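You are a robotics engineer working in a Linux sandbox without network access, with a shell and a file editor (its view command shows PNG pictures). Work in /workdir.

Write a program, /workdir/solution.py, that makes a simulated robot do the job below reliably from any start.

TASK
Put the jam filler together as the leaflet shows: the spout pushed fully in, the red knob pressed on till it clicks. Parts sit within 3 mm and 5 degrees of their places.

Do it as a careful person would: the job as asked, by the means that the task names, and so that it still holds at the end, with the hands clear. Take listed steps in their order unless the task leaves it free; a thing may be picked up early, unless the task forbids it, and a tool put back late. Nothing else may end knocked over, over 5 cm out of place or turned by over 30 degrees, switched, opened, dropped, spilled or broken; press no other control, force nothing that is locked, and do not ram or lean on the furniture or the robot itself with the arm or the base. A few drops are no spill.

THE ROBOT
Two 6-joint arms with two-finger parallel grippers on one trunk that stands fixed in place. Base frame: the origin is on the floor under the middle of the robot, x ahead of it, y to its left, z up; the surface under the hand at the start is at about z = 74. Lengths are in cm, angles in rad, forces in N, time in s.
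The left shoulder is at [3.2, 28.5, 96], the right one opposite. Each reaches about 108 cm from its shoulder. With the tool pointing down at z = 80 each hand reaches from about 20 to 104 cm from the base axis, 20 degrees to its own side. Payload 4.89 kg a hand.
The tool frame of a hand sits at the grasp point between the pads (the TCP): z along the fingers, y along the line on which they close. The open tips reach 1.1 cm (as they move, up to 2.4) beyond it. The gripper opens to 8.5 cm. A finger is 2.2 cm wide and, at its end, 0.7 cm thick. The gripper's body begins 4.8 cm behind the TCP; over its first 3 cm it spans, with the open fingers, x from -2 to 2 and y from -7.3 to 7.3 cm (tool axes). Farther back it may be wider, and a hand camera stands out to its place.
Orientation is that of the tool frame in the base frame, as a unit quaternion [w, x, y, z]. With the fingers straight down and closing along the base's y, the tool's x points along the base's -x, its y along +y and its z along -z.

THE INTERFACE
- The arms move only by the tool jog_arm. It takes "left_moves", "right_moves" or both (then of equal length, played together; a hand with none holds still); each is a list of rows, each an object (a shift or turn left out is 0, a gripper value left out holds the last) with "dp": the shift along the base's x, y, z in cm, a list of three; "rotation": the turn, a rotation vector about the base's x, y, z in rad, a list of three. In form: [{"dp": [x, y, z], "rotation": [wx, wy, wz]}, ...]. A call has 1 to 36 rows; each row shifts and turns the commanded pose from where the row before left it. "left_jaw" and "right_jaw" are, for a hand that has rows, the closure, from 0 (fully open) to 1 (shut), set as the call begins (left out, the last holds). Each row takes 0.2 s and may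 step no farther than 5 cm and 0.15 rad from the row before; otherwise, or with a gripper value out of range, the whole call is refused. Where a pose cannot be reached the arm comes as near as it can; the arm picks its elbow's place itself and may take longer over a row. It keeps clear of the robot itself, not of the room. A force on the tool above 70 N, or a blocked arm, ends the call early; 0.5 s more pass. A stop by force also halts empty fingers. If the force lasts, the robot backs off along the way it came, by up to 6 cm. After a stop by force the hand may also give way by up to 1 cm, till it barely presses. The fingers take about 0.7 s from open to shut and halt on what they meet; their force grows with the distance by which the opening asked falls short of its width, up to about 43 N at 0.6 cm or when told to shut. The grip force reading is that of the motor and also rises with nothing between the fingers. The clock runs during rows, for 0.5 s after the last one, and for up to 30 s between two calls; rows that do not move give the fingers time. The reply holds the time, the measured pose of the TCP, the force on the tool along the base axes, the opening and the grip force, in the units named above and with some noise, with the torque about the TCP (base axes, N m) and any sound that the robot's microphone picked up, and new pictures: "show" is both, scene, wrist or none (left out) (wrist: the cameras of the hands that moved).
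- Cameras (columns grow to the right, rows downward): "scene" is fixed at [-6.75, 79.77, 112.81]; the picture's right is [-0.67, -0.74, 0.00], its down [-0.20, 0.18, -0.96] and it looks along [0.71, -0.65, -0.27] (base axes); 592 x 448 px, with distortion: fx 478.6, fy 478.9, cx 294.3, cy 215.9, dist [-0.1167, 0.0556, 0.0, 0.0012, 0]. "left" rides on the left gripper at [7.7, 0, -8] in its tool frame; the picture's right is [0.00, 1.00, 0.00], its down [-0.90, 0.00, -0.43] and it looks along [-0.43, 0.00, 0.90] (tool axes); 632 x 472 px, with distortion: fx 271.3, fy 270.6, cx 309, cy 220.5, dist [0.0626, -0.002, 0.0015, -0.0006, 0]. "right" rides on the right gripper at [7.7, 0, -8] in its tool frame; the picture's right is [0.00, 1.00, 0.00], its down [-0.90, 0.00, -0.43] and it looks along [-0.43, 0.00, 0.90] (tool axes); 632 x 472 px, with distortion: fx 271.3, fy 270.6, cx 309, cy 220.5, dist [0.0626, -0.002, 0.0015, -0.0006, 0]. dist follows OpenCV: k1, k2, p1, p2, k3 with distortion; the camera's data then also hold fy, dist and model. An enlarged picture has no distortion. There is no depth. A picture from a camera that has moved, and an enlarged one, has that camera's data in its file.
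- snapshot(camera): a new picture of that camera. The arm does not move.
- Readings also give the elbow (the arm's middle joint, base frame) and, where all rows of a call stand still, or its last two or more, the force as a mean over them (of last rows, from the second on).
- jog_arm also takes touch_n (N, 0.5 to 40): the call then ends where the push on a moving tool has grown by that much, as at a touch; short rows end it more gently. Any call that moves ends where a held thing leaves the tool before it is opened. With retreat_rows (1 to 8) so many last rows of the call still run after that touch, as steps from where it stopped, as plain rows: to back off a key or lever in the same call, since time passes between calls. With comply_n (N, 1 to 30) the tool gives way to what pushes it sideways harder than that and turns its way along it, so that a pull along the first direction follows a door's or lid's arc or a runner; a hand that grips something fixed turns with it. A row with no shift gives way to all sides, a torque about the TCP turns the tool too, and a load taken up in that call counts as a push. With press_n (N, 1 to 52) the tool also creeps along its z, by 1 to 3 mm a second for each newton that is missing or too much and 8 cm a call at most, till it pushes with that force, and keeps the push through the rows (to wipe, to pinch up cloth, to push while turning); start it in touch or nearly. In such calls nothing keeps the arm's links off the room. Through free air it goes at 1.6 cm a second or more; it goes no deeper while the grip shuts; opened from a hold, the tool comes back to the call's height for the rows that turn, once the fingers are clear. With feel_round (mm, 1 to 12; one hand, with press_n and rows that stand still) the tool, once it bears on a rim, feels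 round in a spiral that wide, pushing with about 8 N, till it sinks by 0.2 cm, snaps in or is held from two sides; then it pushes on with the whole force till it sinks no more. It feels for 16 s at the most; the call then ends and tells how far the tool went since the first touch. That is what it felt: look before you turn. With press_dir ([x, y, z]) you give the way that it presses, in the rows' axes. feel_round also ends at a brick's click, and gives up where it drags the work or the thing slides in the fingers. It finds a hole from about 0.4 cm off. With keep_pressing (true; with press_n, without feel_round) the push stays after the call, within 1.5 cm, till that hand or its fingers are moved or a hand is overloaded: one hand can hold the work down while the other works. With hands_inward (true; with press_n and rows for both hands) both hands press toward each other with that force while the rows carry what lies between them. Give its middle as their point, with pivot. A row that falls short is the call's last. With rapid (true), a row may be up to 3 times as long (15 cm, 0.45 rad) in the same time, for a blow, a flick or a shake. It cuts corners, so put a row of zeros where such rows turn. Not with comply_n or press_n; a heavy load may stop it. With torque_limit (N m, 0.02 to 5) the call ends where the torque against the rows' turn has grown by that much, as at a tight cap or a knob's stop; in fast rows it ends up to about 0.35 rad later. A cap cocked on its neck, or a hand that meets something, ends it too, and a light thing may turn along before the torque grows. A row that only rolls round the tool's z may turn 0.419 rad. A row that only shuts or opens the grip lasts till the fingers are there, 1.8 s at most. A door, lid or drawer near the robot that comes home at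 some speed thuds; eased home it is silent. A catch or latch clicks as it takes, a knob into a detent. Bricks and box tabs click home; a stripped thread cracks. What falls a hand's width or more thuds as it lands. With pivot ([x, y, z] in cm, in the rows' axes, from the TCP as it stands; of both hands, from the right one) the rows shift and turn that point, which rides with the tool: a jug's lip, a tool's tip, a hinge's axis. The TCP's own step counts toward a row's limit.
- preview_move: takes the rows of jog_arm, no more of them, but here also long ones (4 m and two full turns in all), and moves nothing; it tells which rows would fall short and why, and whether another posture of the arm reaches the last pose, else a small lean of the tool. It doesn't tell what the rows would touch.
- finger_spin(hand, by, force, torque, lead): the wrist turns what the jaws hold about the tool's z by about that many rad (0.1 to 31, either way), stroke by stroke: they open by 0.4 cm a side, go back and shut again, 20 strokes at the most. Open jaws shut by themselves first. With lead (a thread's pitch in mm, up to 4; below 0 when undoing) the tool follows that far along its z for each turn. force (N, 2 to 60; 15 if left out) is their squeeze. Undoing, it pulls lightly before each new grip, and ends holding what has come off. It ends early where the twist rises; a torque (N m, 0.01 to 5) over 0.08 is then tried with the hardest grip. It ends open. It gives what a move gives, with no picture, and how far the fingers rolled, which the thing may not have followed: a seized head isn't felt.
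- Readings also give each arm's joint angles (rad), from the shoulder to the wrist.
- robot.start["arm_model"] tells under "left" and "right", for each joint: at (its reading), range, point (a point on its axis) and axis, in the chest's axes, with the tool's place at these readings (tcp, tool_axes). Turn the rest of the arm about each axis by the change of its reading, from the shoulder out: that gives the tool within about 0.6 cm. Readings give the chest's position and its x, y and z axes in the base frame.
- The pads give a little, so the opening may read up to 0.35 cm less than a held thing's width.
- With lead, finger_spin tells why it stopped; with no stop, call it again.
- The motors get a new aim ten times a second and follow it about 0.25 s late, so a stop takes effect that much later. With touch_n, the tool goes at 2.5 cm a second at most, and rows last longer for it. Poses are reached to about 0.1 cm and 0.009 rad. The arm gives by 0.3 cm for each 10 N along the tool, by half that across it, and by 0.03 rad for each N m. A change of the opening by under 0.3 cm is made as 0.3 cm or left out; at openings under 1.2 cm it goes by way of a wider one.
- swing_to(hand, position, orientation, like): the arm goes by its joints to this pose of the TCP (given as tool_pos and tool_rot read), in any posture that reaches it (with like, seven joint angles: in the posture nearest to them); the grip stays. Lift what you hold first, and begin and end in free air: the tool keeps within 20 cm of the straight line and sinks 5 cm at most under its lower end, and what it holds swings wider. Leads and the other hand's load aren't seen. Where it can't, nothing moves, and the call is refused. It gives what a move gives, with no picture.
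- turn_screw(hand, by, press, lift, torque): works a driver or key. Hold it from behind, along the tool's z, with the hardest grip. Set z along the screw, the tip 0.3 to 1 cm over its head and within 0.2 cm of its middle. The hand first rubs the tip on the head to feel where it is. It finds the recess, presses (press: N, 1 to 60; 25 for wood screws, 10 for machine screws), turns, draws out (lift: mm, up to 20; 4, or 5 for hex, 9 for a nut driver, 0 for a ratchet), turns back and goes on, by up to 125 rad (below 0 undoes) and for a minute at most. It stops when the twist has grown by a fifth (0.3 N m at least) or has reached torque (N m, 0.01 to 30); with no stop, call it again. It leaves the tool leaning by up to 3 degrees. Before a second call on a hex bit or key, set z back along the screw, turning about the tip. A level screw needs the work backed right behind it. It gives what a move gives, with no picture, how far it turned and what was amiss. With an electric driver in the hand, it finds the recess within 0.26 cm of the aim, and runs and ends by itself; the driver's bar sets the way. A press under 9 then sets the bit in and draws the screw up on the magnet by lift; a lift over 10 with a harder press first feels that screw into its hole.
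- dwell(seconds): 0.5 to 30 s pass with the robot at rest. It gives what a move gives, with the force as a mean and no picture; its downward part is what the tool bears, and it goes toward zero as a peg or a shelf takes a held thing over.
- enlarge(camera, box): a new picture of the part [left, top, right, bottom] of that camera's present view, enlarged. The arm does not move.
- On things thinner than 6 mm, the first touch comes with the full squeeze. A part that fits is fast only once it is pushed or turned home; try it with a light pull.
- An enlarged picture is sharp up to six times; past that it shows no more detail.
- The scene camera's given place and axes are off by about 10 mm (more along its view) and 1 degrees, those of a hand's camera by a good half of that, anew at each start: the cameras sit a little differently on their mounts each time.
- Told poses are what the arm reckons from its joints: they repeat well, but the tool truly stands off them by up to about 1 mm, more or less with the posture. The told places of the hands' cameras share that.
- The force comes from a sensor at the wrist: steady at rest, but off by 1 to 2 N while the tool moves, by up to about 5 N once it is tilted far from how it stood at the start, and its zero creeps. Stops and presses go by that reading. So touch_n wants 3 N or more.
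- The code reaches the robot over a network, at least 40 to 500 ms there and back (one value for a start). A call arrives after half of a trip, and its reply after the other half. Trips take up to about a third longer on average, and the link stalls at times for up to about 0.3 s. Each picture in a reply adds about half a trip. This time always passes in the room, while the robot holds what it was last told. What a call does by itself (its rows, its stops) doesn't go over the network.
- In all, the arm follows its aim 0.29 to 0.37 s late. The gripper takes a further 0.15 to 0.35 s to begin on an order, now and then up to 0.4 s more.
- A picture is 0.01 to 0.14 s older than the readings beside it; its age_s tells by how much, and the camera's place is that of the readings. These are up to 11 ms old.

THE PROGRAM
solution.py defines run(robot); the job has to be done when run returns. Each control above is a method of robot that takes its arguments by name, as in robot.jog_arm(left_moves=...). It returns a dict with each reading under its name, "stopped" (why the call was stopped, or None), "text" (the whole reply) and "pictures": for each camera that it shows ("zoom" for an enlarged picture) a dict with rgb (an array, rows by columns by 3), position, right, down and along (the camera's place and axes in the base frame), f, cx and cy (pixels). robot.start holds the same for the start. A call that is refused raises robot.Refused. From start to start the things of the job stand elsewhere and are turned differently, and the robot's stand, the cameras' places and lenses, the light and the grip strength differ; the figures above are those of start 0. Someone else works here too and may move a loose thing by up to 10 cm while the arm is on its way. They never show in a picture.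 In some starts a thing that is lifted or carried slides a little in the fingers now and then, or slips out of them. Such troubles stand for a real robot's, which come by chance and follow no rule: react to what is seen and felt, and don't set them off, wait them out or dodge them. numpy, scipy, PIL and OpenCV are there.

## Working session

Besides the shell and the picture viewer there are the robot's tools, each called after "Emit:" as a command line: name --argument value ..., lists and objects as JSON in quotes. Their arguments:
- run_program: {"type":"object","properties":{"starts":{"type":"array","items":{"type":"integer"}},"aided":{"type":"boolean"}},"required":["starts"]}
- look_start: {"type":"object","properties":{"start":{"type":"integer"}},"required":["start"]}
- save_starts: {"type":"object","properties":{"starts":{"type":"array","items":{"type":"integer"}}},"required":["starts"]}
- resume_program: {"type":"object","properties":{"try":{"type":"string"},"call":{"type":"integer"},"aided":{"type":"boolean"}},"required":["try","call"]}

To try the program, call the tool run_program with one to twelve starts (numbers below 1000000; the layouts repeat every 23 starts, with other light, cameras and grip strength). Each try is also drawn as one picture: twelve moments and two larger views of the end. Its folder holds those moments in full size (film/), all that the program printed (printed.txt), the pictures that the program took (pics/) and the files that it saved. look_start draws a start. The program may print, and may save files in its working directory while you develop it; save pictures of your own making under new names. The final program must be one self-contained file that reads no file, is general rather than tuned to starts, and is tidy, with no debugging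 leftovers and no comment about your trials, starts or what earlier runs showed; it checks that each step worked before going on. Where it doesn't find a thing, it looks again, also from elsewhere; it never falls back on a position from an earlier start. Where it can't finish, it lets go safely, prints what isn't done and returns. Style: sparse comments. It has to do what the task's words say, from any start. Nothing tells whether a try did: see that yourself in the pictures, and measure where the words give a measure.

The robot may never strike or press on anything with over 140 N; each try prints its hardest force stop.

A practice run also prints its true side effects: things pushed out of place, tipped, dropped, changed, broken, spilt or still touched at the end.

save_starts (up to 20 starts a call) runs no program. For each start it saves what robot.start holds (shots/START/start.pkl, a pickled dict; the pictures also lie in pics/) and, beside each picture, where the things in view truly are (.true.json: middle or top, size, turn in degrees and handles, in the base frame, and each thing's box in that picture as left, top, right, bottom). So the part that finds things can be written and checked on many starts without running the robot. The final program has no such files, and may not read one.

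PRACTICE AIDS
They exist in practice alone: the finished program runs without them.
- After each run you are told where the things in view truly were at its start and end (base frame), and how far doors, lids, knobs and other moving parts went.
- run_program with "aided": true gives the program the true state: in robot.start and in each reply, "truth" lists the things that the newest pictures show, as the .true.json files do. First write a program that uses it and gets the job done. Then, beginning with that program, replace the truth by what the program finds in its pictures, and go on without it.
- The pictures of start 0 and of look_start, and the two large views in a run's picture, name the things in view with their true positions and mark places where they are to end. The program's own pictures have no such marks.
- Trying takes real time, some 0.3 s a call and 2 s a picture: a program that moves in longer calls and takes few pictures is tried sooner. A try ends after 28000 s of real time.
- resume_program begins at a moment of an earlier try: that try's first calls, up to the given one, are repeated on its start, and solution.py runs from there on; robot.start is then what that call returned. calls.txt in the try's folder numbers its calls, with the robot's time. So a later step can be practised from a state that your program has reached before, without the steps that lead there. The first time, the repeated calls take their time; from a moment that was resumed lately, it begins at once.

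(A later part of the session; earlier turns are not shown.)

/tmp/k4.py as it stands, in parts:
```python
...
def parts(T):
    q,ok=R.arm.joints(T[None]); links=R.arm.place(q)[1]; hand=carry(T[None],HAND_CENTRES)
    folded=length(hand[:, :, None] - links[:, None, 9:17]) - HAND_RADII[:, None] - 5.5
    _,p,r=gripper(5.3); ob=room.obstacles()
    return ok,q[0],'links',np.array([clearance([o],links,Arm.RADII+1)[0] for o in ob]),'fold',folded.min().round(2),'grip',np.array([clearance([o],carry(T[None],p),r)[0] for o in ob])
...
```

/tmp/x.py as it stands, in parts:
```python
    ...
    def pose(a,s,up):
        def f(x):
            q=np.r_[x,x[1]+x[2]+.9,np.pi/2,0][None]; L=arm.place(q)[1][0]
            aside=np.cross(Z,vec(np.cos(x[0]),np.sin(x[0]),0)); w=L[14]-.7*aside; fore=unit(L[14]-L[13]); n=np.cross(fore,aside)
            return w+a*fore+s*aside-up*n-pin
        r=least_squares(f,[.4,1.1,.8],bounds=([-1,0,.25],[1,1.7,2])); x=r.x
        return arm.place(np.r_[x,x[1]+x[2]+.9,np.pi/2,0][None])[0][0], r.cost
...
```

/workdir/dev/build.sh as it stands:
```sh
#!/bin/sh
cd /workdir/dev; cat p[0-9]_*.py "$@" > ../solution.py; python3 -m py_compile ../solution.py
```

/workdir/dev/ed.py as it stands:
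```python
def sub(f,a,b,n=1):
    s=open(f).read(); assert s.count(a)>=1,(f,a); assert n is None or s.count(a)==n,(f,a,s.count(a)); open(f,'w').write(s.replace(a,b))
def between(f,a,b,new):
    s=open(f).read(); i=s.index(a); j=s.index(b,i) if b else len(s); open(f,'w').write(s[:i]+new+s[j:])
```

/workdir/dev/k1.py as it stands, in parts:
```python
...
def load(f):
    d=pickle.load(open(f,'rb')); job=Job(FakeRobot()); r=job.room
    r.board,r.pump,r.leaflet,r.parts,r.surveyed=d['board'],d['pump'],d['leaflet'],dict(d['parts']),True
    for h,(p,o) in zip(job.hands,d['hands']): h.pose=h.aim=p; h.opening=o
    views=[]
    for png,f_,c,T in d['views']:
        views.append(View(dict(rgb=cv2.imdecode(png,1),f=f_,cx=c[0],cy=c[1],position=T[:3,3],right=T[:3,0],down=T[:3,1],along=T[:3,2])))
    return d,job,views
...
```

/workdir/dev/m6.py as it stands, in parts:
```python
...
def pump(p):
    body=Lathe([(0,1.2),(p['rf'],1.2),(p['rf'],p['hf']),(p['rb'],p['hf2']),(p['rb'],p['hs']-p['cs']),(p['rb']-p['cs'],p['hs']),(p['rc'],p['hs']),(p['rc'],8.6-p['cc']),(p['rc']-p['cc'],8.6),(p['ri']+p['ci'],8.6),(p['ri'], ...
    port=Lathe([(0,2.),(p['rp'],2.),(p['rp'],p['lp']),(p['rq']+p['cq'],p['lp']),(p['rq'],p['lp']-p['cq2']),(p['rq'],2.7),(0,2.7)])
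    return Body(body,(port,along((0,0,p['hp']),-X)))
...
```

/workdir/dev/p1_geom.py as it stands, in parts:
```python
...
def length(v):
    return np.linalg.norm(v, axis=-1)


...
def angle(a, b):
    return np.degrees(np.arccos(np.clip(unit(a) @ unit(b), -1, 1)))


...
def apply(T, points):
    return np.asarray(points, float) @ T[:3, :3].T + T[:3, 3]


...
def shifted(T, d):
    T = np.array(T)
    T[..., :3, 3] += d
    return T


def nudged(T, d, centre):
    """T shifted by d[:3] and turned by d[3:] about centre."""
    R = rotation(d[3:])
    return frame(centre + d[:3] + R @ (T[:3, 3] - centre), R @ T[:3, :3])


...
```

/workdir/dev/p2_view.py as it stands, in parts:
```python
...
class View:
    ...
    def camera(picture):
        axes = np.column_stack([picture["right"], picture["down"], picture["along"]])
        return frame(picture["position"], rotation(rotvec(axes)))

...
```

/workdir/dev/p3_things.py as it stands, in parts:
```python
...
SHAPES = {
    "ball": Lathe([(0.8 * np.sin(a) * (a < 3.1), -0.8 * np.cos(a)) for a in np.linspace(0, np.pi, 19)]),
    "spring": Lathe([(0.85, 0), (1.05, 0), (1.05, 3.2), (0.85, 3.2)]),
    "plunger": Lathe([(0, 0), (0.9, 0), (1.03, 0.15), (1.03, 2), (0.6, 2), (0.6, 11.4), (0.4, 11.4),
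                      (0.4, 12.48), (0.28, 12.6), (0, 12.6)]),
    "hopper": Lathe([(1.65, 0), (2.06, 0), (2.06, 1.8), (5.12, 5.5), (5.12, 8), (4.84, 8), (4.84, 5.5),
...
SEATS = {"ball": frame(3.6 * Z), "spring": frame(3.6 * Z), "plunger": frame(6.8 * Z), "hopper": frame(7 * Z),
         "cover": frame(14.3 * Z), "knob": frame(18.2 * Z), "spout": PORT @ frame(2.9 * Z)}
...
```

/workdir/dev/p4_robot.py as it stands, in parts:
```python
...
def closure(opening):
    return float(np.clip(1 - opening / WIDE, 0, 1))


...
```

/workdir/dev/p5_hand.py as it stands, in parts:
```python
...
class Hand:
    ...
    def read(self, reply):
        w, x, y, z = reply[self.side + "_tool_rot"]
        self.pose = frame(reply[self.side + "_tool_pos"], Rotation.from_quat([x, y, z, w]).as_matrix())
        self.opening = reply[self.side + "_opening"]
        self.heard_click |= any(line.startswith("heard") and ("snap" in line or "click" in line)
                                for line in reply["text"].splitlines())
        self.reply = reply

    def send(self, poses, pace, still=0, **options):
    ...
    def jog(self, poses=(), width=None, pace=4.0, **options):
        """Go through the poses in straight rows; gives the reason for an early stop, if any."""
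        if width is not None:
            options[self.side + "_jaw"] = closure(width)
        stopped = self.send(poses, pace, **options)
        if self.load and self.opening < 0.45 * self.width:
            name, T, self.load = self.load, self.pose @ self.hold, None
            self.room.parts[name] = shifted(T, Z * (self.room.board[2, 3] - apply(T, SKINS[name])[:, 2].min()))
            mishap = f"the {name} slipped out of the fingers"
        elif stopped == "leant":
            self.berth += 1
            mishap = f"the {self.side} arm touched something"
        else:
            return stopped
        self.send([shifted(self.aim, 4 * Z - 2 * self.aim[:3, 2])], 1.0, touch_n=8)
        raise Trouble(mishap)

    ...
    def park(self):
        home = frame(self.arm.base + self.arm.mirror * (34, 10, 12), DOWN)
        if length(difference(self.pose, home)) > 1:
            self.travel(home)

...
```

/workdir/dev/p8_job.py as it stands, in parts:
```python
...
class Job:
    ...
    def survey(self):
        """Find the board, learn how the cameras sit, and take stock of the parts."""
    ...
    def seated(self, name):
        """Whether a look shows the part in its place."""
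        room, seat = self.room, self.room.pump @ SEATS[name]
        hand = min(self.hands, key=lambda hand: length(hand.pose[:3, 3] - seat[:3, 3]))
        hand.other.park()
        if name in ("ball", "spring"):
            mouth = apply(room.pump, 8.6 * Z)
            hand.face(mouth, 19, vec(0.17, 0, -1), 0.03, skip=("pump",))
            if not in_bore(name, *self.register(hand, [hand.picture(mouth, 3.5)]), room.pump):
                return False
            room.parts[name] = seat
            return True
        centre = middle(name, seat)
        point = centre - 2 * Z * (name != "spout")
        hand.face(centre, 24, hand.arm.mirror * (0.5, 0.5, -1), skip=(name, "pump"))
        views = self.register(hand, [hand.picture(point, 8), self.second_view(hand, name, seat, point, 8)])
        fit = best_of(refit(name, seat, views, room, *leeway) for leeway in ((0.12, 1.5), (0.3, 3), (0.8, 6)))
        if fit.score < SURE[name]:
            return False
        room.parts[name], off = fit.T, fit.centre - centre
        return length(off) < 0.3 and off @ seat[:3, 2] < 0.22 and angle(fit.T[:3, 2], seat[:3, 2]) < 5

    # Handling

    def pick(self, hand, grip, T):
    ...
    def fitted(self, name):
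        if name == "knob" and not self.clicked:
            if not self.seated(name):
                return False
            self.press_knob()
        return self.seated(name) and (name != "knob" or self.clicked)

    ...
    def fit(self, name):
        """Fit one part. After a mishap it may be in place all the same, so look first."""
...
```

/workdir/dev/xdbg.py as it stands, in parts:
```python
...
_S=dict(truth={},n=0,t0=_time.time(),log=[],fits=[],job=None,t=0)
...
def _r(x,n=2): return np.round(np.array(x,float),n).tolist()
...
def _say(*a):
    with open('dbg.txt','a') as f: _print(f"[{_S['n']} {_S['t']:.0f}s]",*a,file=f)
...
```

```bash
cd /workdir; ls -d runs/033*; for s in 184 185 188 192 197 198; do ls runs/033_start$s 2>/dev/null | wc -l; tail -2 runs/033_start$s/dbg.txt 2>/dev/null | cut -c1-150; done; python3 -W ignore dev/lg.py runs/033_start{189,190,191,193,194,195}; free -m; df -h /workdir | tail -1; du -sh runs
```

```text
runs/033_start184
runs/033_start185
runs/033_start188
runs/033_start189
runs/033_start190
runs/033_start191
runs/033_start192
runs/033_start193
runs/033_start194
runs/033_start195
runs/033_start197
runs/033_start198
31
[134 374s] pushed True release 0 at [-0.01, -0.04, 0.03] F [0.5, 0.5, 3.9]
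[136 379s]    miss right [-0.05, 0.03, -0.27] [0.0, 0.0, 0.0] 1 {'pace': 1.0, 'touch_n': 8}
49
[226 664s]    jog right F [-0.5, 1.5, -0.9] open 2.29 stopped in row 23 (right hand): touch []
[226 664s] pushed True release 0 at [0.06, -0.02, -0.0] F [-0.5, 1.5, -0.9]
31
[138 423s]    miss right [-0.02, 0.02, -0.23] [0.001, 0.006, 0.001] 1 {'pace': 1.0, 'touch_n': 8}
[139 427s]    miss right [-0.02, 0.09, -0.3] [0.001, 0.005, -0.003] 8 {'pace': 4.2}
45
[203 556s] inspect spout True [0.61, 0.63] [-13.3, 1.1, 2.0] [-0.0, -1.0, 0.0] err[0.14, -0.04, -0.06] tilt 90/90 alt 0.0
[203 556s] plan spout:right w2.3 th60 sp2 p0.9 z[0.0, 0.5, -0.9]
35
[142 378s] pushed True release 0 at [0.04, -0.02, 0.02] F [-0.6, -0.1, 4.0]
[144 383s]    miss right [-0.05, 0.07, -0.3] [0.0, 0.0, 0.0] 1 {'pace': 1.0, 'touch_n': 8}
45
[202 642s] seated knob True [0.9, 0.71] [0.1, -0.04, 0.03] 0.7 err[0.15, -0.09, -0.01] tilt 1/0
[206 656s] inspect spout True [0.66, 0.64] [-13.6, 1.1, 2.0] [0.0, -1.0, 0.0] err[-0.01, -0.04, 0.03] tilt 90/90 alt 0.0
== 033_start189
[38 80s] stock ball,plunger,spout,cover,knob,hopper,spring
[154 450s] aligned cover [0.69,0.89] dhold [0.28,-0.06,0.45] 2.5 err[-0.03,-0.06,-0.03] tilt 2/3 far
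[189 573s]    miss right [-0.0,0.09,-0.29] [-0.005,-0.001,0.0] 4 {'pace': 4.2}
[224 731s] end
== 033_start190
[38 77s] stock ball,plunger,spout,cover,knob,hopper,spring
[45 124s] plan ball:right w1.6 th0 sp2 p0.4 z[-0.0,-0.0,-1.0]
[56 154s] aligned ball [0.58,0.3] dhold [0.03,-0.03,-0.1] 0.0 err[0.05,-0.04,-0.07] tilt 0/3 far
[59 163s] aligned ball [0.44,0.32] dhold [0.01,0.01,-0.01] 0.0 err[0.1,-0.03,-0.02] tilt 0/3 close
[78 230s] picked 0.22 moved [0.05,0.1,-0.0] open 2.04 38.8
[134 389s] aligned hopper [0.54,0.62] dhold [-0.35,-0.05,0.4] 2.8 err[0.02,-0.05,0.01] tilt 3/2 close
[181 563s]    jog right F [0.6,-0.2,-0.6] open 2.2 row 10 (right hand): the held thing left the tool []
[181 563s]   last fit [0.63]
[181 563s] !! the right arm did not arrive (row 10 (right hand): the held thing left the tool; the commanded pose is now the measured one)
[183 569s]   last fit [0.63]
[183 569s] !! the knob slipped out of the fingers
[186 573s] seated knob False [0.16,0.12] [-0.17,-0.15,-0.54] 1.2 err[14.24,-8.39,17.51] tilt 1/138
[191 593s] inspect knob False [0.14,0.05] [-3.4,10.1,1.9] [-0.0,-0.87,0.5] err[12.91,2.37,0.15] tilt 60/137 alt 0.09
[202 636s] stock spout,knob
[207 716s] plan knob:right w3.6 th-130 sp2 p2.3 z[0.1,-0.4,-0.9]
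[220 793s] set down
[224 806s] plan knob:right w3.6 th-30 sp2 p0.4 z[0.6,-0.6,-0.5]
[281 990s] end
== 033_start191
[38 71s] stock ball,plunger,spout,cover,knob,hopper,spring
[78 218s] picked 0.22 moved [0.14,0.1,0.01] open 2.03 34.9
[190 550s]    miss right [0.04,0.08,-0.26] [-0.008,-0.0,-0.0] 14 {'pace': 4.2}
[227 744s] end
== 033_start193
[38 64s] stock ball,plunger,spout,cover,knob,hopper,spring
[55 138s] aligned ball [0.61,0.35] dhold [0.05,0.0,-0.13] 0.0 err[-0.0,0.06,0.06] tilt 0/0 far
[76 208s] picked 0.22 moved [-0.13,0.08,-0.01] open 2.0 39.3
[79 212s] aligned spring [0.21] dhold [-0.04,-0.04,-0.0] 1.1 err[0.22,0.13,-0.34] tilt 1/0 far
[83 221s] aligned spring [0.28,0.17] dhold [0.03,-0.01,-0.12] 0.6 err[0.11,0.04,-0.23] tilt 1/1 close
[167 492s]    jog right F [3.0,-0.1,8.4] open 2.52  ['the right tool went since the first touch: [-0.11,-0.26,-0.04]']
[167 492s] pushed False release 0 at [-0.08,-0.21,0.42] F [3.0,-0.1,8.4]
[168 496s]    miss right [-0.09,0.07,-0.33] [0.002,0.006,0.018] 1 {'pace': 0.5,'still': 2}
[170 496s] aligned cover [0.71,0.69] dhold [0.01,-0.03,0.46] 0.2 err[0.02,0.05,-0.01] tilt 0/0 close
[253 858s] end
== 033_start194
[38 67s] stock ball,plunger,spout,cover,knob,hopper,spring
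[168 466s]    miss left [-0.31,0.23,-0.05] [0.004,0.003,-0.001] 35 {'pace': 4.2}
[169 466s] plan knob:right w3.6 th-10 sp2 p0.9 z[0.0,0.2,-1.0]
[225 730s] end
== 033_start195
[38 70s] stock ball,plunger,spout,cover,knob,hopper,spring
[45 117s] plan ball:right w1.6 th0 sp2 p0.4 z[-0.0,-0.0,-1.0]
[74 202s]   last fit [0.11]
[74 202s] !! the spring is not where it was
[76 208s] seated spring False err[1.29,-14.72,3.63] tilt 0/0
[90 264s] picked 0.31 moved [0.41,0.18,-0.0] open 2.04 44.0
[131 387s]    miss right [-0.03,-0.04,-0.28] [0.004,-0.008,0.002] 10 {'pace': 4.2}
[149 431s] aligned hopper [0.73,0.0] dhold [-0.07,-0.2,-0.11] 1.3 err[0.06,0.01,-0.03] tilt 1/1 far
[177 537s] aligned cover [0.74,0.03] dhold [0.03,-0.04,-0.01] 0.2 err[0.0,0.03,0.12] tilt 0/1 far
[188 580s]    miss right [0.02,-0.03,-0.29] [0.001,-0.003,0.002] 5 {'pace': 4.2}
[207 646s] aligned knob [0.56,-0.0] dhold [0.06,0.02,0.06] 2.3 err[-0.0,0.03,-0.05] tilt 2/2 far
[260 863s] end
               total        used        free      shared  buff/cache   available
Mem:            3984         348        3511          13         355        3636
Swap:              0           0           0
/dev/vda        252G  5.3G   76G   7% /
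3.7G	runs
```

```bash
cd /workdir; for s in 184 185 188 192 197 198; do echo $s; tail -3 runs/033_start$s/printed.txt | cut -c1-200; done; grep -n "" runs/033_start190/dbg.txt | sed -n '/\[17[0-9] /,/\[207 /p' | cut -c1-190; grep "" runs/033_start193/dbg.txt | sed -n '/\[15[5-9] /,/\[180 /p' | cut -c1-190
```

```text
184
185
188
192
197
the plunger does not sit in its place
198
70:[172 527s] inspect knob True [0.68, 0.72] [-6.6, 19.9, 1.5] [0.02, 0.01, 1.0] err[0.01, -0.07, -0.02] tilt 1/0 alt 0.51
71:[172 527s] plan knob:right w3.6 th-10 sp2 p0.1 z[0.1, 0.1, -1.0]
72:[177 551s]    miss right [0.02, 0.08, 0.1] [-0.004, -0.003, -0.0] 1 {'pace': 1.0}
73:[180 560s] picked 0.63 moved [0.05, 0.07, 0.01] open 3.49 38.2
74:[181 563s]    jog right F [0.6, -0.2, -0.6] open 2.2 stopped in row 10 (right hand): the held thing left the tool []
75:[181 563s]   last fit [0.63]
76:[181 563s] !! the right arm did not arrive (stopped in row 10 (right hand): the held thing left the tool; the commanded pose is now the measured one)
77:[183 569s]   last fit [0.63]
78:[183 569s] !! the knob slipped out of the fingers
79:[186 573s]   watch [(0.51, 133, [0.07, 0.02, 0.03]), (0.67, 236, [-0.02, 0.0, -0.02])] 
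80:[186 573s] seated knob False [0.16, 0.12] [-0.17, -0.15, -0.54] 1.2 err[14.24, -8.39, 17.51] tilt 1/138
81:[191 593s] inspect knob False [0.14, 0.05] [-3.4, 10.1, 1.9] [-0.0, -0.87, 0.5] err[12.91, 2.37, 0.15] tilt 60/137 alt 0.09
82:[197 626s]    miss left [-0.05, -0.11, -0.05] [-0.002, -0.002, 0.0] 14 {'pace': 4.2}
83:[202 636s] stock {'spout': ([-13.5, 1.1, 2.0], 91), 'knob': ([-16.3, 7.7, 1.6], 8)}
84:[202 636s]   likely {'spout': 0.29, 'knob': 0.62}
85:[207 716s] inspect knob True [0.72, 0.69] [-16.3, 7.7, 1.6] [0.65, 0.18, -0.74] err[0.03, -0.08, -0.08] tilt 137/137 alt 0.63
[156 438s] picked 0.8 moved [-0.01, -0.03, 0.02] open 2.52 40.4
[159 444s]   watch [(0.44, 20, [-0.1, 0.04, -0.02]), (0.81, 39, [0.16, 0.16, -0.04])] 
[159 444s] aligned cover [0.71, 0.79] dhold [-0.09, 0.02, 0.01] 0.3 err[-0.02, 0.01, 0.04] tilt 0/0 far
[163 456s]   watch [(0.52, 16, [-0.15, -0.01, -0.05]), (0.55, 50, [0.08, 0.07, -0.03])] other
[163 456s] aligned cover [0.65, 0.72] dhold [-0.06, -0.01, 0.07] 0.2 err[-0.04, 0.06, 0.0] tilt 0/0 close
[164 463s]   ready off [-0.02, 0.04, 0.0]
[166 474s]    jog right F [0.5, -0.7, 1.6] open 2.52 stopped in row 19 (right hand): touch []
[167 492s]    jog right F [3.0, -0.1, 8.4] open 2.52  ['the right tool went since the first touch: [-0.11, -0.26, -0.04]']
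[167 492s] pushed False release 0 at [-0.08, -0.21, 0.42] F [3.0, -0.1, 8.4]
[168 496s]    miss right [-0.09, 0.07, -0.33] [0.002, 0.006, 0.018] 1 {'pace': 0.5, 'still': 2}
[170 496s]   watch [(0.39, 18, [-0.18, -0.07, -0.06]), (0.44, 49, [0.06, 0.06, -0.03])] other
[170 496s] aligned cover [0.71, 0.69] dhold [0.01, -0.03, 0.46] 0.2 err[0.02, 0.05, -0.01] tilt 0/0 close
[173 501s]   watch [(0.43, 17, [-0.15, -0.04, -0.05]), (0.56, 51, [0.06, 0.06, -0.03])] other
[173 501s] aligned cover [0.71, 0.65] dhold [0.0, 0.0, -0.0] 0.0 err[-0.01, 0.08, -0.04] tilt 0/0 close
[174 509s]   ready off [0.05, 0.03, -0.03]
[176 520s]    miss right [0.02, -0.02, 0.21] [-0.001, -0.003, -0.0] 3 {'pace': 0.15, 'touch_n': 6, 'still': 3}
[176 520s] pushed True release 0 at [0.03, -0.03, -0.04] F [-0.5, -1.1, 6.2]
[178 525s]    miss right [-0.04, -0.03, -0.27] [0.0, 0.0, 0.0] 1 {'pace': 1.0, 'touch_n': 8}
[179 530s]    miss left [0.06, 0.08, -0.11] [0.008, 0.002, 0.006] 18 {'pace': 4.2}
[180 532s]    miss right [0.01, 0.03, -0.25] [-0.007, -0.0, 0.0] 5 {'pace': 4.2}
```

```bash
cd /workdir; python3 -W ignore dev/lg.py runs/033_start{184,185,188,192,197,198}; grep "" runs/033_start197/dbg.txt | sed -n '/inspect plunger/,$p' | head -24 | cut -c1-190
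```

```text
== 033_start184
[38 67s] stock ball,plunger,spout,cover,knob,hopper,spring
[80 219s] aligned spring [0.15,0.05] dhold [0.02,-0.06,-0.14] 0.9 err[-0.06,0.05,-0.11] tilt 1/1 far
[83 227s] aligned spring [0.26,0.12] dhold [-0.02,0.05,-0.06] 1.0 err[-0.02,0.09,-0.11] tilt 1/2 close
[111 311s]    miss left [-0.0,-0.02,-0.32] [0.001,0.001,-0.006] 9 {'pace': 4.2}
== 033_start185
[38 70s] stock ball,plunger,spout,cover,knob,hopper,spring
[57 148s] aligned ball [0.54,0.87] dhold [0.1,0.01,-0.36] 22.9 err[0.0,-0.04,0.0] tilt 23/1 far
[169 462s]    miss right [0.07,-0.1,-0.35] [-0.001,0.003,-0.002] 15 {'pace': 4.2}
[194 548s]    miss left [-0.0,0.02,-0.3] [-0.002,0.004,0.005] 7 {'pace': 4.2}
== 033_start188
[38 77s] stock ball,plunger,spout,cover,knob,hopper,spring
[56 159s] aligned ball [0.55,0.3] dhold [0.01,-0.05,-0.0] 0.0 err[0.03,0.05,-0.0] tilt 0/0 far
[59 168s] aligned ball [0.37,0.26] dhold [0.04,0.04,-0.05] 0.0 err[-0.0,0.02,-0.01] tilt 0/0 close
[115 356s]    miss right [-0.03,-0.04,-0.31] [-0.001,-0.001,0.001] 10 {'pace': 4.2}
[139 427s]    miss right [-0.02,0.09,-0.3] [0.001,0.005,-0.003] 8 {'pace': 4.2}
== 033_start192
[38 61s] stock ball,plunger,spout,cover,knob,hopper,spring
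[108 281s]   ready off [-0.14,0.06,0.0]
[118 303s] plan hopper:right w4.12 th80 sp2 p1.1 z[-0.0,-0.3,-0.9]
[188 517s]    miss right [-0.06,-0.01,-0.38] [0.002,0.003,0.001] 4 {'pace': 4.2}
== 033_start197
[38 64s] stock ball,plunger,spout,cover,knob,hopper,spring
[81 216s] aligned spring [0.23,0.1] dhold [0.12,0.06,0.01] 0.6 err[-0.0,0.11,-0.18] tilt 1/1 far
[84 224s] aligned spring [0.21,0.16] dhold [-0.07,-0.01,-0.03] 0.1 err[0.03,0.17,-0.21] tilt 0/1 close
[117 324s] seated plunger False [0.67,0.78] [0.24,-0.22,0.03] 3.5 err[0.03,0.05,0.04] tilt 4/3
[117 324s]   last fit [0.67,0.77]
[117 324s] !! the plunger does not sit in its place
[120 328s] seated plunger False [0.6,0.72] [0.24,-0.24,0.03] 3.6 err[0.03,0.03,0.03] tilt 4/3
[134 359s] aligned plunger [0.6,0.68] dhold [0.16,-0.07,1.78] 1.4 err[-0.02,0.11,0.04] tilt 1/2 far
== 033_start198
[38 77s] stock ball,plunger,spout,cover,knob,hopper,spring
[59 166s] aligned ball [0.44,0.3] dhold [0.04,-0.02,-0.01] 0.0 err[0.05,-0.06,0.05] tilt 0/0 close
[71 210s] plan spring:right w2.1 th-20 sp2 p1.1 z[0.3,0.2,-0.9]
[115 372s]    miss right [-0.02,-0.08,-0.28] [0.001,-0.003,-0.003] 7 {'pace': 4.2}
[192 620s]    miss right [-0.08,0.06,-0.27] [0.004,0.006,0.001] 4 {'pace': 4.2}
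[96 272s] inspect plunger True [0.75, 0.63] [2.9, 12.0, 6.4] [-0.0, -0.0, 1.0] err[-0.06, 0.03, 0.09] tilt 0/0 alt 0.08
[96 272s] plan plunger:right w1.2 th0 sp2 p0.0 z[0.0, 0.0, -1.0]
[104 298s] picked 0.66 moved [0.08, 0.08, -0.0] open 1.2 27.1
[107 301s]   watch [(0.65, 339, [0.03, -0.01, 0.01]), (0.69, 370, [-0.0, -0.0, 0.0])] 
[107 301s] aligned plunger [0.55, 0.72] dhold [0.09, 0.02, 0.03] 0.2 err[0.07, 0.06, 0.03] tilt 0/0 far
[110 307s]   watch [(0.68, 337, [0.03, 0.02, 0.01]), (0.69, 355, [-0.0, 0.0, 0.0])] 
[110 307s] aligned plunger [0.64, 0.7] dhold [0.0, -0.01, 0.02] 0.2 err[0.01, 0.05, 0.04] tilt 0/0 close
[111 312s]   ready off [0.0, -0.02, 0.03]
[112 317s]    jog right F [0.9, 1.0, 1.2] open 1.2 stopped in row 22 (right hand): touch []
[112 317s] pushed True release 0 at [-0.01, 0.02, 0.09] F [0.9, 1.0, 1.2]
[117 324s]   watch [(0.68, 363, [0.01, 0.05, 0.02]), (0.74, 353, [-0.01, -0.01, 0.02])] 
[117 324s] seated plunger False [0.67, 0.78] [0.24, -0.22, 0.03] 3.5 err[0.03, 0.05, 0.04] tilt 4/3
[117 324s]   last fit [0.67, 0.77]
[117 324s] !! the plunger does not sit in its place
[120 328s]   watch [(0.64, 361, [0.01, 0.08, 0.03]), (0.75, 354, [-0.01, -0.01, 0.02])] 
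[120 328s] seated plunger False [0.6, 0.72] [0.24, -0.24, 0.03] 3.6 err[0.03, 0.03, 0.03] tilt 4/3
[123 339s]    miss right [-0.02, 0.13, -0.01] [-0.001, -0.001, 0.001] 13 {'pace': 4.2}
[124 339s] inspect plunger True [0.62, 0.6] [0.3, -0.2, 12.9] [0.04, -0.04, 1.0] err[0.12, 0.05, -0.16] tilt 3/3 alt 0.08
[124 339s] plan plunger:right w1.2 th0 sp2 p0.0 z[-0.0, 0.0, -1.0]
[131 357s] picked 0.5 moved [0.07, 0.05, 0.01] open 1.2 27.0
[134 359s]   watch [(0.65, 338, [0.05, 0.01, 0.02]), (0.66, 370, [-0.0, 0.0, 0.0])] 
[134 359s] aligned plunger [0.6, 0.68] dhold [0.16, -0.07, 1.78] 1.4 err[-0.02, 0.11, 0.04] tilt 1/2 far
[137 363s]   watch [(0.69, 301, [0.03, 0.01, 0.01]), (0.71, 370, [-0.0, -0.0, 0.0])] 
[137 363s] aligned plunger [0.69, 0.69] dhold [-0.02, 0.03, -0.01] 0.1 err[0.01, 0.09, -0.01] tilt 0/0 far
```

```bash
cd /workdir/dev; cat > /tmp/e1.py <<'EOF'
exec(open('/workdir/dev/ed.py').read())
sub('p8_job.py','''        room.parts[name], off = fit.T, fit.centre - centre
        return length(off) < 0.3 and off @ seat[:3, 2] < 0.22 and angle(fit.T[:3, 2], seat[:3, 2]) < 5
''','''        room.parts[name], off = fit.T, fit.centre - centre
        # The plunger may lean in the bore until the cover centres it.
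        within = 0.55 if name == "plunger" else 0.3
        return length(off) < within and off @ seat[:3, 2] < 0.22 and angle(fit.T[:3, 2], seat[:3, 2]) < 5
''')
sub('p5_hand.py','''        stopped = self.send(poses, pace, **options)
        if self.load and''','''        stopped = self.send(poses, pace, **options)
        if stopped and "left the tool" in stopped:
            self.send((), pace, still=3)
        if self.load and''')
EOF
python3 /tmp/e1.py; cat > mkresume.py <<'EOF'
import pickle,sys,numpy as np
# mkresume.py dump.pkl done,names [seated,names]
d=pickle.load(open(sys.argv[1],'rb')); done=sys.argv[2].split(','); on=done+(sys.argv[3].split(',') if len(sys.argv)>3 else [])
s=f'''

def _run(robot):
    for c in('left','right','scene'): robot.start['pictures'][c]=robot.snapshot(camera=c)['pictures'][c]
    job=Job(robot); room=job.room; _S['job']=job
    room.board=np.array({d["board"].tolist()}); room.pump=np.array({d["pump"].tolist()}); room.leaflet=np.array({d["leaflet"].tolist()})
    room.parts={{k:np.array(v) for k,v in { {k:v.tolist() for k,v in d["parts"].items()} }.items()}}; room.surveyed=True
    for n in {on}: room.parts[n]=room.pump@SEATS[n]
    job.done={on}; job.find_board=lambda:None
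    job.survey(); job.done={done}
    for n in {on[len(done):]}:
        if job.fitted(n): job.done.append(n)
    for n in SHAPES:
        if n not in job.done: job.fit(n)
    job.left.park(); job.right.park()
'''
open('/workdir/dev/x11.py','w').write(s)
EOF
python3 mkresume.py ../runs/033_start197/d110_align_plunger.pkl ball,spring plunger; ./build.sh xdbg.py x11.py; sed -n '112,120p' ../runs/033_start197/calls.txt
```

```text
sed: can't read ../runs/033_start197/calls.txt: No such file or directory
```

```bash
cd /workdir/dev; cat > x12.py <<'EOF'

_letgo=Hand.let_go
def _lean(self):
    if self.load=='plunger':
        a=(self.arm.base[0]+self.camera.focal)*1000%6.28
        foot=apply(self.pose@self.hold,Z)
        self.jog([nudged(shifted(self.aim,.1*Z),np.r_[0,0,0,np.radians(4)*np.cos(a),np.radians(4)*np.sin(a),0],foot)],pace=.15,still=2)
    _letgo(self)
Hand.let_go=_lean
EOF
./build.sh xdbg.py x12.py
```

```text
(no output)
```

Emit:
run_program --starts '[184,185,188,192,197,198]' --aided true

```text
start 184: the program ran to its end; ended at 582 s after 225 calls; force stops 0; side effects: none; picture: runs/034_start184/film.png
truly, at the start (base frame, cm): valve ball middle [64.0, 7.0, 77.0], turned -90.0 degrees; return spring middle [66.4, 12.2, 76.8], turned 50.0 degrees; plunger middle [79.0, 6.0, 81.5], turned -90.0 degrees; jam hopper middle [83.6, -27.0, 79.2], turned 119.0 degrees; hopper cover middle [66.1, -26.6, 76.6], turned 47.0 degrees; filling spout middle [62.5, -4.9, 77.2], turned 169.0 degrees; palm knob middle [60.1, 13.6, 76.7], turned 168.0 degrees; leaflet middle [71.7, 45.4, 87.3], turned -83.0 degrees; filler pump middle [74.5, -6.0, 79.5], turned -90.0 degrees; filler board middle [71.5, -6.0, 75.7], turned -90.0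 degrees
truly, at the end (base frame, cm): valve ball middle [76.0, -6.1, 78.8], turned -105.0 degrees; return spring middle [76.0, -6.0, 80.4], turned 37.0 degrees; plunger middle [76.0, -6.0, 88.3], turned -99.0 degrees; jam hopper middle [76.0, -6.0, 86.2], turned 136.0 degrees; hopper cover middle [76.0, -6.0, 90.9], turned 67.0 degrees; filling spout middle [68.9, -6.0, 79.7], turned 71.0 degrees; palm knob middle [76.0, -6.0, 95.0], turned 149.0 degrees; leaflet middle [71.7, 45.4, 87.3], turned -83.0 degrees

start 185: the program ran to its end; ended at 603 s after 229 calls; force stops 0; side effects: none; picture: runs/034_start185/film.png
truly, at the start (base frame, cm): valve ball middle [74.0, 7.0, 77.0], turned -90.0 degrees; return spring middle [79.7, 10.2, 76.8], turned -28.0 degrees; plunger middle [89.0, 6.0, 81.5], turned -90.0 degrees; jam hopper middle [90.7, -25.8, 79.2], turned -117.0 degrees; hopper cover middle [74.5, -30.8, 76.6], turned -148.0 degrees; filling spout middle [72.5, -4.9, 77.2], turned 169.0 degrees; palm knob middle [87.5, 14.5, 76.7], turned 18.0 degrees; leaflet middle [85.4, 44.7, 87.3], turned -82.0 degrees
truly, at the end (base frame, cm): valve ball middle [86.0, -6.1, 78.8], turned -93.0 degrees; return spring middle [86.0, -6.1, 80.4], turned -31.0 degrees; plunger middle [86.0, -6.1, 88.3], turned -90.0 degrees; jam hopper middle [86.0, -6.0, 86.2], turned -105.0 degrees; hopper cover middle [86.0, -6.1, 90.9], turned 103.0 degrees; filling spout middle [78.9, -6.0, 79.7], turned -15.0 degrees; palm knob middle [86.0, -6.1, 95.0], turned 17.0 degrees

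start 188: the program ran to its end; ended at 695 s after 234 calls; force stops 0; side effects: none; picture: runs/034_start188/film.png
truly, at the start (base frame, cm): valve ball middle [74.0, 7.0, 77.0], turned -90.0 degrees; return spring middle [80.6, 6.2, 76.8], turned -161.0 degrees; plunger middle [89.0, 6.0, 81.5], turned -90.0 degrees; jam hopper middle [91.3, -22.6, 79.2], turned 26.0 degrees; hopper cover middle [74.7, -24.5, 76.6], turned -90.0 degrees; filling spout middle [72.5, -4.9, 77.2], turned 169.0 degrees; palm knob middle [92.6, 14.0, 76.7], turned 18.0 degrees; leaflet middle [80.5, 46.1, 87.3], turned -89.0 degrees; filler board middle [81.5, -6.0, 75.7], turned -90.0 degrees; filler pump middle [84.5, -6.0, 79.5], turned -90.0 degrees
truly, at the end (base frame, cm): valve ball middle [86.0, -6.0, 78.8], turned -101.0 degrees; return spring middle [86.0, -6.1, 80.4], turned -162.0 degrees; plunger middle [86.0, -6.1, 88.3], turned -90.0 degrees; jam hopper middle [86.1, -6.0, 86.2], turned 39.0 degrees; hopper cover middle [86.1, -6.1, 90.9], turned 161.0 degrees; filling spout middle [78.9, -6.0, 79.7], turned -28.0 degrees; palm knob middle [86.0, -6.1, 95.0], turned -42.0 degrees

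start 192: the program ran to its end; ended at 628 s after 244 calls; force stops 0; side effects: none; picture: runs/034_start192/film.png
truly, at the start (base frame, cm): valve ball middle [69.0, 7.0, 77.0], turned -90.0 degrees; return spring middle [80.4, 16.9, 76.8], turned -43.0 degrees; plunger middle [84.0, 6.0, 81.5], turned -90.0 degrees; jam hopper middle [83.3, -38.6, 77.8], turned -179.0 degrees; hopper cover middle [67.1, -22.4, 76.6], turned -169.0 degrees; filling spout middle [67.5, -4.9, 77.2], turned 177.0 degrees; palm knob middle [76.4, 5.3, 76.7], turned -116.0 degrees; filler pump middle [79.5, -6.0, 79.5], turned -90.0 degrees; filler board middle [76.5, -6.0, 75.7], turned -90.0 degrees; leaflet middle [83.2, 45.7, 87.3], turned -90.0 degrees
truly, at the end (base frame, cm): valve ball middle [81.1, -6.0, 78.8], turned -102.0 degrees; return spring middle [81.1, -6.0, 80.4], turned -35.0 degrees; plunger middle [81.0, -6.1, 88.3], turned -10.0 degrees; jam hopper middle [81.1, -6.0, 86.2], turned 45.0 degrees; hopper cover middle [81.0, -6.1, 90.9], turned -158.0 degrees; filling spout middle [73.9, -6.0, 79.7], turned 72.0 degrees; palm knob middle [81.0, -6.1, 95.0], turned -126.0 degrees

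start 197: the program ran to its end; ended at 563 s after 228 calls; force stops 0; side effects: none; picture: runs/034_start197/film.png
truly, at the start (base frame, cm): valve ball middle [69.0, -3.0, 77.0], turned -90.0 degrees; return spring middle [79.2, -0.5, 76.8], turned -106.0 degrees; plunger middle [84.0, -4.0, 81.5], turned -90.0 degrees; jam hopper middle [87.3, -33.1, 79.2], turned -141.0 degrees; hopper cover middle [67.0, -42.6, 76.2], turned -47.0 degrees; filling spout middle [67.5, -14.9, 77.2], turned 175.0 degrees; palm knob middle [86.5, 9.8, 76.7], turned -164.0 degrees; leaflet middle [75.6, 36.6, 87.3], turned -90.0 degrees; filler pump middle [79.5, -16.0, 79.5], turned -90.0 degrees; filler board middle [76.5, -16.0, 75.7], turned -90.0 degrees
truly, at the end (base frame, cm): valve ball middle [81.0, -16.0, 78.8], turned -99.0 degrees; return spring middle [81.0, -16.0, 80.4], turned -123.0 degrees; plunger middle [81.0, -16.0, 88.3], turned -101.0 degrees; jam hopper middle [81.1, -16.0, 86.2], turned -124.0 degrees; hopper cover middle [81.0, -16.0, 90.9], turned -16.0 degrees; filling spout middle [73.9, -16.0, 79.7], turned 70.0 degrees; palm knob middle [81.0, -16.0, 95.0], turned 175.0 degrees; leaflet middle [75.6, 36.6, 87.3], turned -90.0 degrees

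start 198: the program ran to its end; ended at 665 s after 228 calls; force stops 0; side effects: none; picture: runs/034_start198/film.png
truly, at the start (base frame, cm): valve ball middle [69.0, 2.0, 77.0], turned -90.0 degrees; return spring middle [90.5, 8.1, 75.6], turned -7.0 degrees; plunger middle [84.0, 1.0, 81.5], turned -90.0 degrees; jam hopper middle [88.9, -28.7, 79.2], turned -45.0 degrees; hopper cover middle [69.1, -31.3, 76.6], turned -177.0 degrees; filling spout middle [67.5, -9.9, 77.2], turned 171.0 degrees; palm knob middle [82.8, 10.9, 76.7], turned 25.0 degrees; leaflet middle [79.6, 39.4, 87.3], turned -96.0 degrees; filler board middle [76.5, -11.0, 75.7], turned -90.0 degrees; filler pump middle [79.5, -11.0, 79.5], turned -90.0 degrees
truly, at the end (base frame, cm): valve ball middle [81.0, -11.0, 78.8], turned -100.0 degrees; return spring middle [81.0, -11.0, 80.4], turned -38.0 degrees; plunger middle [81.0, -11.0, 88.3], turned -19.0 degrees; jam hopper middle [81.0, -11.0, 86.2], turned -16.0 degrees; hopper cover middle [81.1, -10.9, 90.9], turned -167.0 degrees; filling spout middle [73.9, -11.0, 79.7], turned 9.0 degrees; palm knob middle [81.0, -11.0, 95.0], turned 16.0 degrees
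```

```bash
cd /workdir; grep -h "seated plunger\|pushed.*" runs/034*/dbg.txt | grep -A2 "seated plunger" | cut -c1-130; python3 -W ignore dev/lg.py runs/034* | grep -v " miss \| stock "
```

```text
[114 300s] seated plunger True [0.65, 0.65] [-0.03, 0.05, 0.01] 0.1 err[-0.03, 0.08, -0.1] tilt 0/0
[134 359s] pushed True release 0 at [0.03, -0.03, 0.04] F [1.4, -1.2, 5.0]
[159 414s] pushed True release 0 at [-0.0, 0.0, 0.07] F [0.7, -0.1, 1.4]
--
[118 310s] seated plunger True [0.6, 0.66] [0.02, -0.04, -0.03] 0.3 err[0.06, 0.04, -0.02] tilt 0/0
[137 361s] pushed True release 0 at [-0.01, 0.03, -0.02] F [1.5, 2.0, 1.3]
[163 422s] pushed True release 0 at [0.02, 0.0, -0.0] F [0.3, 0.7, 3.4]
--
[118 348s] seated plunger True [0.62, 0.52] [0.01, -0.02, -0.03] 0.1 err[0.0, -0.04, 0.01] tilt 0/0
[138 415s] pushed True release 0 at [0.03, 0.08, -0.02] F [-1.8, -0.2, 3.6]
[165 492s] pushed True release 0 at [0.02, -0.03, 0.09] F [-0.3, 0.1, 1.2]
--
[116 295s] seated plunger True [0.63, 0.69] [-0.03, -0.05, 0.01] 0.1 err[0.04, -0.0, -0.03] tilt 0/0
[136 344s] pushed True release 0.8 at [0.01, 0.0, 0.81] F [-0.8, 2.0, 1.4]
[161 399s] pushed True release 0 at [-0.09, -0.05, 0.06] F [-0.2, 0.0, 1.7]
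--
[117 297s] seated plunger True [0.69, 0.74] [0.01, 0.04, -0.01] 0.2 err[0.0, 0.11, 0.0] tilt 0/0
[136 343s] pushed True release 0 at [0.07, 0.02, -0.0] F [2.0, 1.2, 5.6]
[161 398s] pushed True release 0 at [0.11, 0.05, 0.05] F [-0.6, -0.1, 5.3]
--
[118 362s] seated plunger True [0.66, 0.68] [-0.02, 0.06, 0.03] 0.2 err[0.04, -0.0, 0.06] tilt 0/0
[137 415s] pushed True release 0 at [0.02, -0.02, 0.02] F [0.4, -0.5, -0.3]
[162 477s] pushed True release 0 at [-0.0, 0.1, 0.12] F [0.3, 0.5, -0.9]
== 034_start184
[225 582s] end
== 034_start185
[229 602s] end
== 034_start188
[56 154s] aligned ball [0.56,0.26] dhold [0.01,-0.04,-0.03] 0.0 err[0.02,-0.0,-0.04] tilt 0/1 far
[59 162s] aligned ball [0.39,0.34] dhold [0.05,0.03,-0.04] 0.0 err[-0.03,0.0,0.01] tilt 0/1 close
[175 519s] plan knob:left w3.6 th-30 sp2 p0.4 z[0.4,0.4,-0.8]
[234 695s] end
== 034_start192
[120 302s] plan hopper:right w4.12 th80 sp2 p1.1 z[-0.0,-0.3,-0.9]
[138 348s]    joints right [-0.05,1.53,0.07,0.28,0.41,0.23] [-0.05,1.53,0.07,0.29,0.41,0.24] False
[171 417s] inspect knob False [0.76,0.0] [-4.5,11.4,1.5] [-0.13,0.15,0.98] err[5.25,-2.96,-0.01] tilt 12/0 alt 0.28
[237 607s]    jog right F [1.6,-0.1,-0.2] open 2.27 row 11 (right hand): touch []
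[238 615s]    jog right F [0.1,-0.2,-1.9] open 2.27 row 3 (right hand): it sank and bears again,or is held from two sides ['the right tool went since the first touch: [0.
[244 628s] end
== 034_start197
[131 328s] aligned hopper [0.83,0.67] dhold [-0.37,0.17,0.01] 1.3 err[0.05,0.06,-0.0] tilt 1/1 far
[228 563s] end
== 034_start198
[59 160s] aligned ball [0.48,0.33] dhold [0.03,0.02,-0.02] 0.0 err[0.03,-0.02,0.06] tilt 0/0 close
[71 205s] plan spring:right w2.1 th-20 sp2 p1.1 z[0.3,0.2,-0.9]
[215 622s] aligned spout [0.47,0.35] dhold [0.05,-0.0,0.06] 0.5 err[0.01,-0.09,0.02] tilt 90/90 far
[228 665s] end
```

```bash
cd /workdir/dev; cat > x13.py <<'EOF'

_DROP={'plunger','cover','spout'}
_reach=Hand.reach
def _drop(self,poses,**k):
    if self.load in _DROP and len(poses)>3:
        _DROP.discard(self.load)
        n=min(len(poses)-1,2+int(self.camera.focal*1000+len(_DROP)*3)%9)
        self.send(poses[:n],3.0); self.send((),1,still=3,**{self.side+'_jaw':closure(self.width+1.2)})
        _say('!! forced drop of',self.load,'at',_r((self.pose@self.hold-self.room.board)[:3,3],1))
        self.jog(width=0,still=5)
    return _reach(self,poses,**k)
Hand.reach=_drop
EOF
./build.sh xdbg.py x13.py
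```

```text
(no output)
```

Emit:
run_program --starts '[201,202,203,204,205,206]' --aided true

```text
start 201: the program ran to its end; ended at 990 s after 335 calls; force stops 0; side effects: none; picture: runs/035_start201/film.png
truly, at the start (base frame, cm): valve ball middle [64.0, 7.0, 77.0], turned -90.0 degrees; return spring middle [69.8, 4.3, 76.8], turned 1.0 degrees; plunger middle [79.0, 6.0, 81.5], turned -90.0 degrees; jam hopper middle [89.6, -25.6, 77.7], turned 145.0 degrees; hopper cover middle [63.2, -28.7, 76.6], turned -23.0 degrees; filling spout middle [62.5, -4.9, 77.2], turned 177.0 degrees; palm knob middle [68.2, 24.0, 75.7], turned 166.0 degrees; filler pump middle [74.5, -6.0, 79.5], turned -90.0 degrees; filler board middle [71.5, -6.0, 75.7], turned -90.0 degrees; leaflet middle [74.9, 46.6, 87.3], turned -92.0 degrees
truly, at the end (base frame, cm): valve ball middle [76.0, -6.0, 78.8], turned -101.0 degrees; return spring middle [76.0, -6.0, 80.4], turned -61.0 degrees; plunger middle [76.1, -6.0, 88.3], turned -94.0 degrees; jam hopper middle [76.0, -6.1, 86.2], turned -60.0 degrees; hopper cover middle [76.0, -6.0, 90.9], turned 0.0 degrees; filling spout middle [68.9, -6.0, 79.7], turned -82.0 degrees; palm knob middle [76.1, -6.0, 95.0], turned 125.0 degrees
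the plunger slipped out of the fingers
the cover slipped out of the fingers
the spout slipped out of the fingers

start 202: the program ran to its end; ended at 738 s after 283 calls; force stops 0; side effects: none; picture: runs/035_start202/film.png
truly, at the start (base frame, cm): valve ball middle [69.0, 7.0, 77.0], turned -90.0 degrees; return spring middle [85.5, 17.5, 76.8], turned -54.0 degrees; plunger middle [84.0, 6.0, 81.5], turned -90.0 degrees; jam hopper middle [88.4, -26.5, 79.2], turned 80.0 degrees; hopper cover middle [68.2, -31.0, 76.6], turned 62.0 degrees; filling spout middle [67.5, -4.9, 77.2], turned 169.0 degrees; palm knob middle [76.9, 19.1, 76.7], turned 76.0 degrees; leaflet middle [80.1, 44.9, 87.3], turned -93.0 degrees
truly, at the end (base frame, cm): valve ball middle [81.0, -6.0, 78.8], turned -100.0 degrees; return spring middle [81.0, -6.0, 80.4], turned -62.0 degrees; plunger middle [81.1, -6.0, 88.3], turned -16.0 degrees; jam hopper middle [81.1, -6.0, 86.2], turned 79.0 degrees; hopper cover middle [81.1, -6.0, 90.9], turned 80.0 degrees; filling spout middle [73.9, -6.0, 79.7], turned -83.0 degrees; palm knob middle [81.1, -6.0, 95.0], turned 46.0 degrees
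the plunger slipped out of the fingers
the cover slipped out of the fingers
the spout slipped out of the fingers

start 203: the program ran to its end; ended at 553 s after 169 calls; force stops 0; side effects: none; picture: runs/035_start203/film.png
truly, at the start (base frame, cm): valve ball middle [69.0, 7.0, 77.0], turned -90.0 degrees; return spring middle [65.2, -12.6, 76.8], turned -16.0 degrees; plunger middle [84.0, 6.0, 81.5], turned -90.0 degrees; jam hopper middle [86.0, -29.3, 79.2], turned 50.0 degrees; hopper cover middle [68.0, -28.8, 76.6], turned -83.0 degrees; filling spout middle [67.5, -4.9, 77.2], turned 169.0 degrees; palm knob middle [73.6, 14.0, 76.7], turned -113.0 degrees; filler board middle [76.5, -6.0, 75.7], turned -90.0 degrees; leaflet middle [74.1, 45.6, 87.3], turned -84.0 degrees; filler pump middle [79.5, -6.0, 79.5], turned -90.0 degrees
truly, at the end (base frame, cm): valve ball middle [81.0, -6.0, 78.8], turned -101.0 degrees; return spring middle [81.0, -6.1, 80.4], turned 0.0 degrees; plunger middle [91.1, 10.9, 75.5], turned -65.0 degrees; jam hopper middle [86.0, -29.3, 79.2], turned 50.0 degrees; hopper cover middle [68.0, -28.8, 76.6], turned -83.0 degrees; filling spout middle [67.5, -4.9, 77.2], turned 170.0 degrees; palm knob middle [73.6, 14.0, 76.7], turned -113.0 degrees; leaflet middle [74.1, 45.6, 87.3], turned -84.0 degrees
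the plunger slipped out of the fingers
the plunger can't be taken where it lies
the plunger can't be taken where it lies
the plunger can't be taken where it lies
the plunger can't be taken where it lies
the plunger can't be taken where it lies
the plunger can't be taken where it lies
Stopped: the plunger could not be fitted. Not fitted: plunger, hopper, cover, knob, spout.

start 204: the program ran to its end; ended at 1029 s after 334 calls; force stops 0; side effects: none; picture: runs/035_start204/film.png
truly, at the start (base frame, cm): valve ball middle [74.0, 7.0, 77.0], turned -90.0 degrees; return spring middle [70.3, 12.4, 76.8], turned -52.0 degrees; plunger middle [89.0, 6.0, 81.5], turned -90.0 degrees; jam hopper middle [98.2, -23.1, 78.4], turned 71.0 degrees; hopper cover middle [75.7, -31.8, 76.6], turned -103.0 degrees; filling spout middle [72.5, -4.9, 77.2], turned 172.0 degrees; palm knob middle [87.1, 17.8, 76.7], turned -161.0 degrees; leaflet middle [85.7, 44.5, 87.3], turned -91.0 degrees; filler board middle [81.5, -6.0, 75.7], turned -90.0 degrees; filler pump middle [84.5, -6.0, 79.5], turned -90.0 degrees
truly, at the end (base frame, cm): valve ball middle [86.0, -6.0, 78.8], turned -100.0 degrees; return spring middle [86.0, -6.0, 80.4], turned -52.0 degrees; plunger middle [86.0, -6.0, 88.3], turned 150.0 degrees; jam hopper middle [86.1, -6.0, 86.2], turned 79.0 degrees; hopper cover middle [86.0, -6.1, 90.9], turned 131.0 degrees; filling spout middle [78.9, -6.0, 79.7], turned -83.0 degrees; palm knob middle [86.0, -6.0, 95.0], turned 144.0 degrees
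the plunger slipped out of the fingers
the cover slipped out of the fingers
the spout slipped out of the fingers

start 205: the program ran to its end; ended at 992 s after 327 calls; force stops 0; side effects: none; picture: runs/035_start205/film.png
truly, at the start (base frame, cm): valve ball middle [64.0, 7.0, 77.0], turned -90.0 degrees; return spring middle [80.5, 18.9, 76.8], turned -24.0 degrees; plunger middle [79.0, 6.0, 81.5], turned -90.0 degrees; jam hopper middle [83.6, -28.8, 79.2], turned 63.0 degrees; hopper cover middle [62.2, -27.9, 76.6], turned -101.0 degrees; filling spout middle [62.5, -4.9, 77.2], turned 169.0 degrees; palm knob middle [68.8, 15.0, 76.7], turned -11.0 degrees; leaflet middle [71.6, 45.5, 87.3], turned -89.0 degrees; filler pump middle [74.5, -6.0, 79.5], turned -90.0 degrees; filler board middle [71.5, -6.0, 75.7], turned -90.0 degrees
truly, at the end (base frame, cm): valve ball middle [76.0, -6.0, 78.8], turned -100.0 degrees; return spring middle [76.0, -6.0, 80.4], turned -47.0 degrees; plunger middle [76.0, -6.0, 88.3], turned -90.0 degrees; jam hopper middle [76.1, -6.0, 86.2], turned 86.0 degrees; hopper cover middle [76.1, -6.1, 90.9], turned -84.0 degrees; filling spout middle [68.9, -6.0, 79.7], turned -88.0 degrees; palm knob middle [76.0, -6.0, 95.0], turned -22.0 degrees; leaflet middle [71.6, 45.5, 87.3], turned -89.0 degrees
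the fingers missed the spring
the plunger slipped out of the fingers
the cover slipped out of the fingers
the spout slipped out of the fingers
the spout can't be taken where it lies

start 206: the program ran to its end; ended at 1129 s after 356 calls; force stops 0; side effects: none; picture: runs/035_start206/film.png
truly, at the start (base frame, cm): valve ball middle [74.0, 7.0, 77.0], turned -90.0 degrees; return spring middle [79.2, 12.8, 76.8], turned -7.0 degrees; plunger middle [89.0, 6.0, 81.5], turned -90.0 degrees; jam hopper middle [98.4, -24.0, 78.4], turned 19.0 degrees; hopper cover middle [71.9, -28.3, 76.6], turned -19.0 degrees; filling spout middle [72.5, -4.9, 77.2], turned 171.0 degrees; palm knob middle [82.7, 17.4, 76.7], turned 8.0 degrees; filler pump middle [84.5, -6.0, 79.5], turned -90.0 degrees; filler board middle [81.5, -6.0, 75.7], turned -90.0 degrees; leaflet middle [86.0, 44.5, 87.3], turned -94.0 degrees
truly, at the end (base frame, cm): valve ball middle [86.0, -6.0, 78.8], turned -100.0 degrees; jam hopper middle [86.0, -6.0, 86.2], turned 22.0 degrees; hopper cover middle [86.0, -6.0, 90.9], turned -150.0 degrees; filling spout middle [78.9, -6.0, 79.7], turned 76.0 degrees; palm knob middle [86.0, -6.0, 95.0], turned -2.0 degrees
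the plunger slipped out of the fingers
the plunger can't be taken where it lies
the cover slipped out of the fingers
the spout slipped out of the fingers
```

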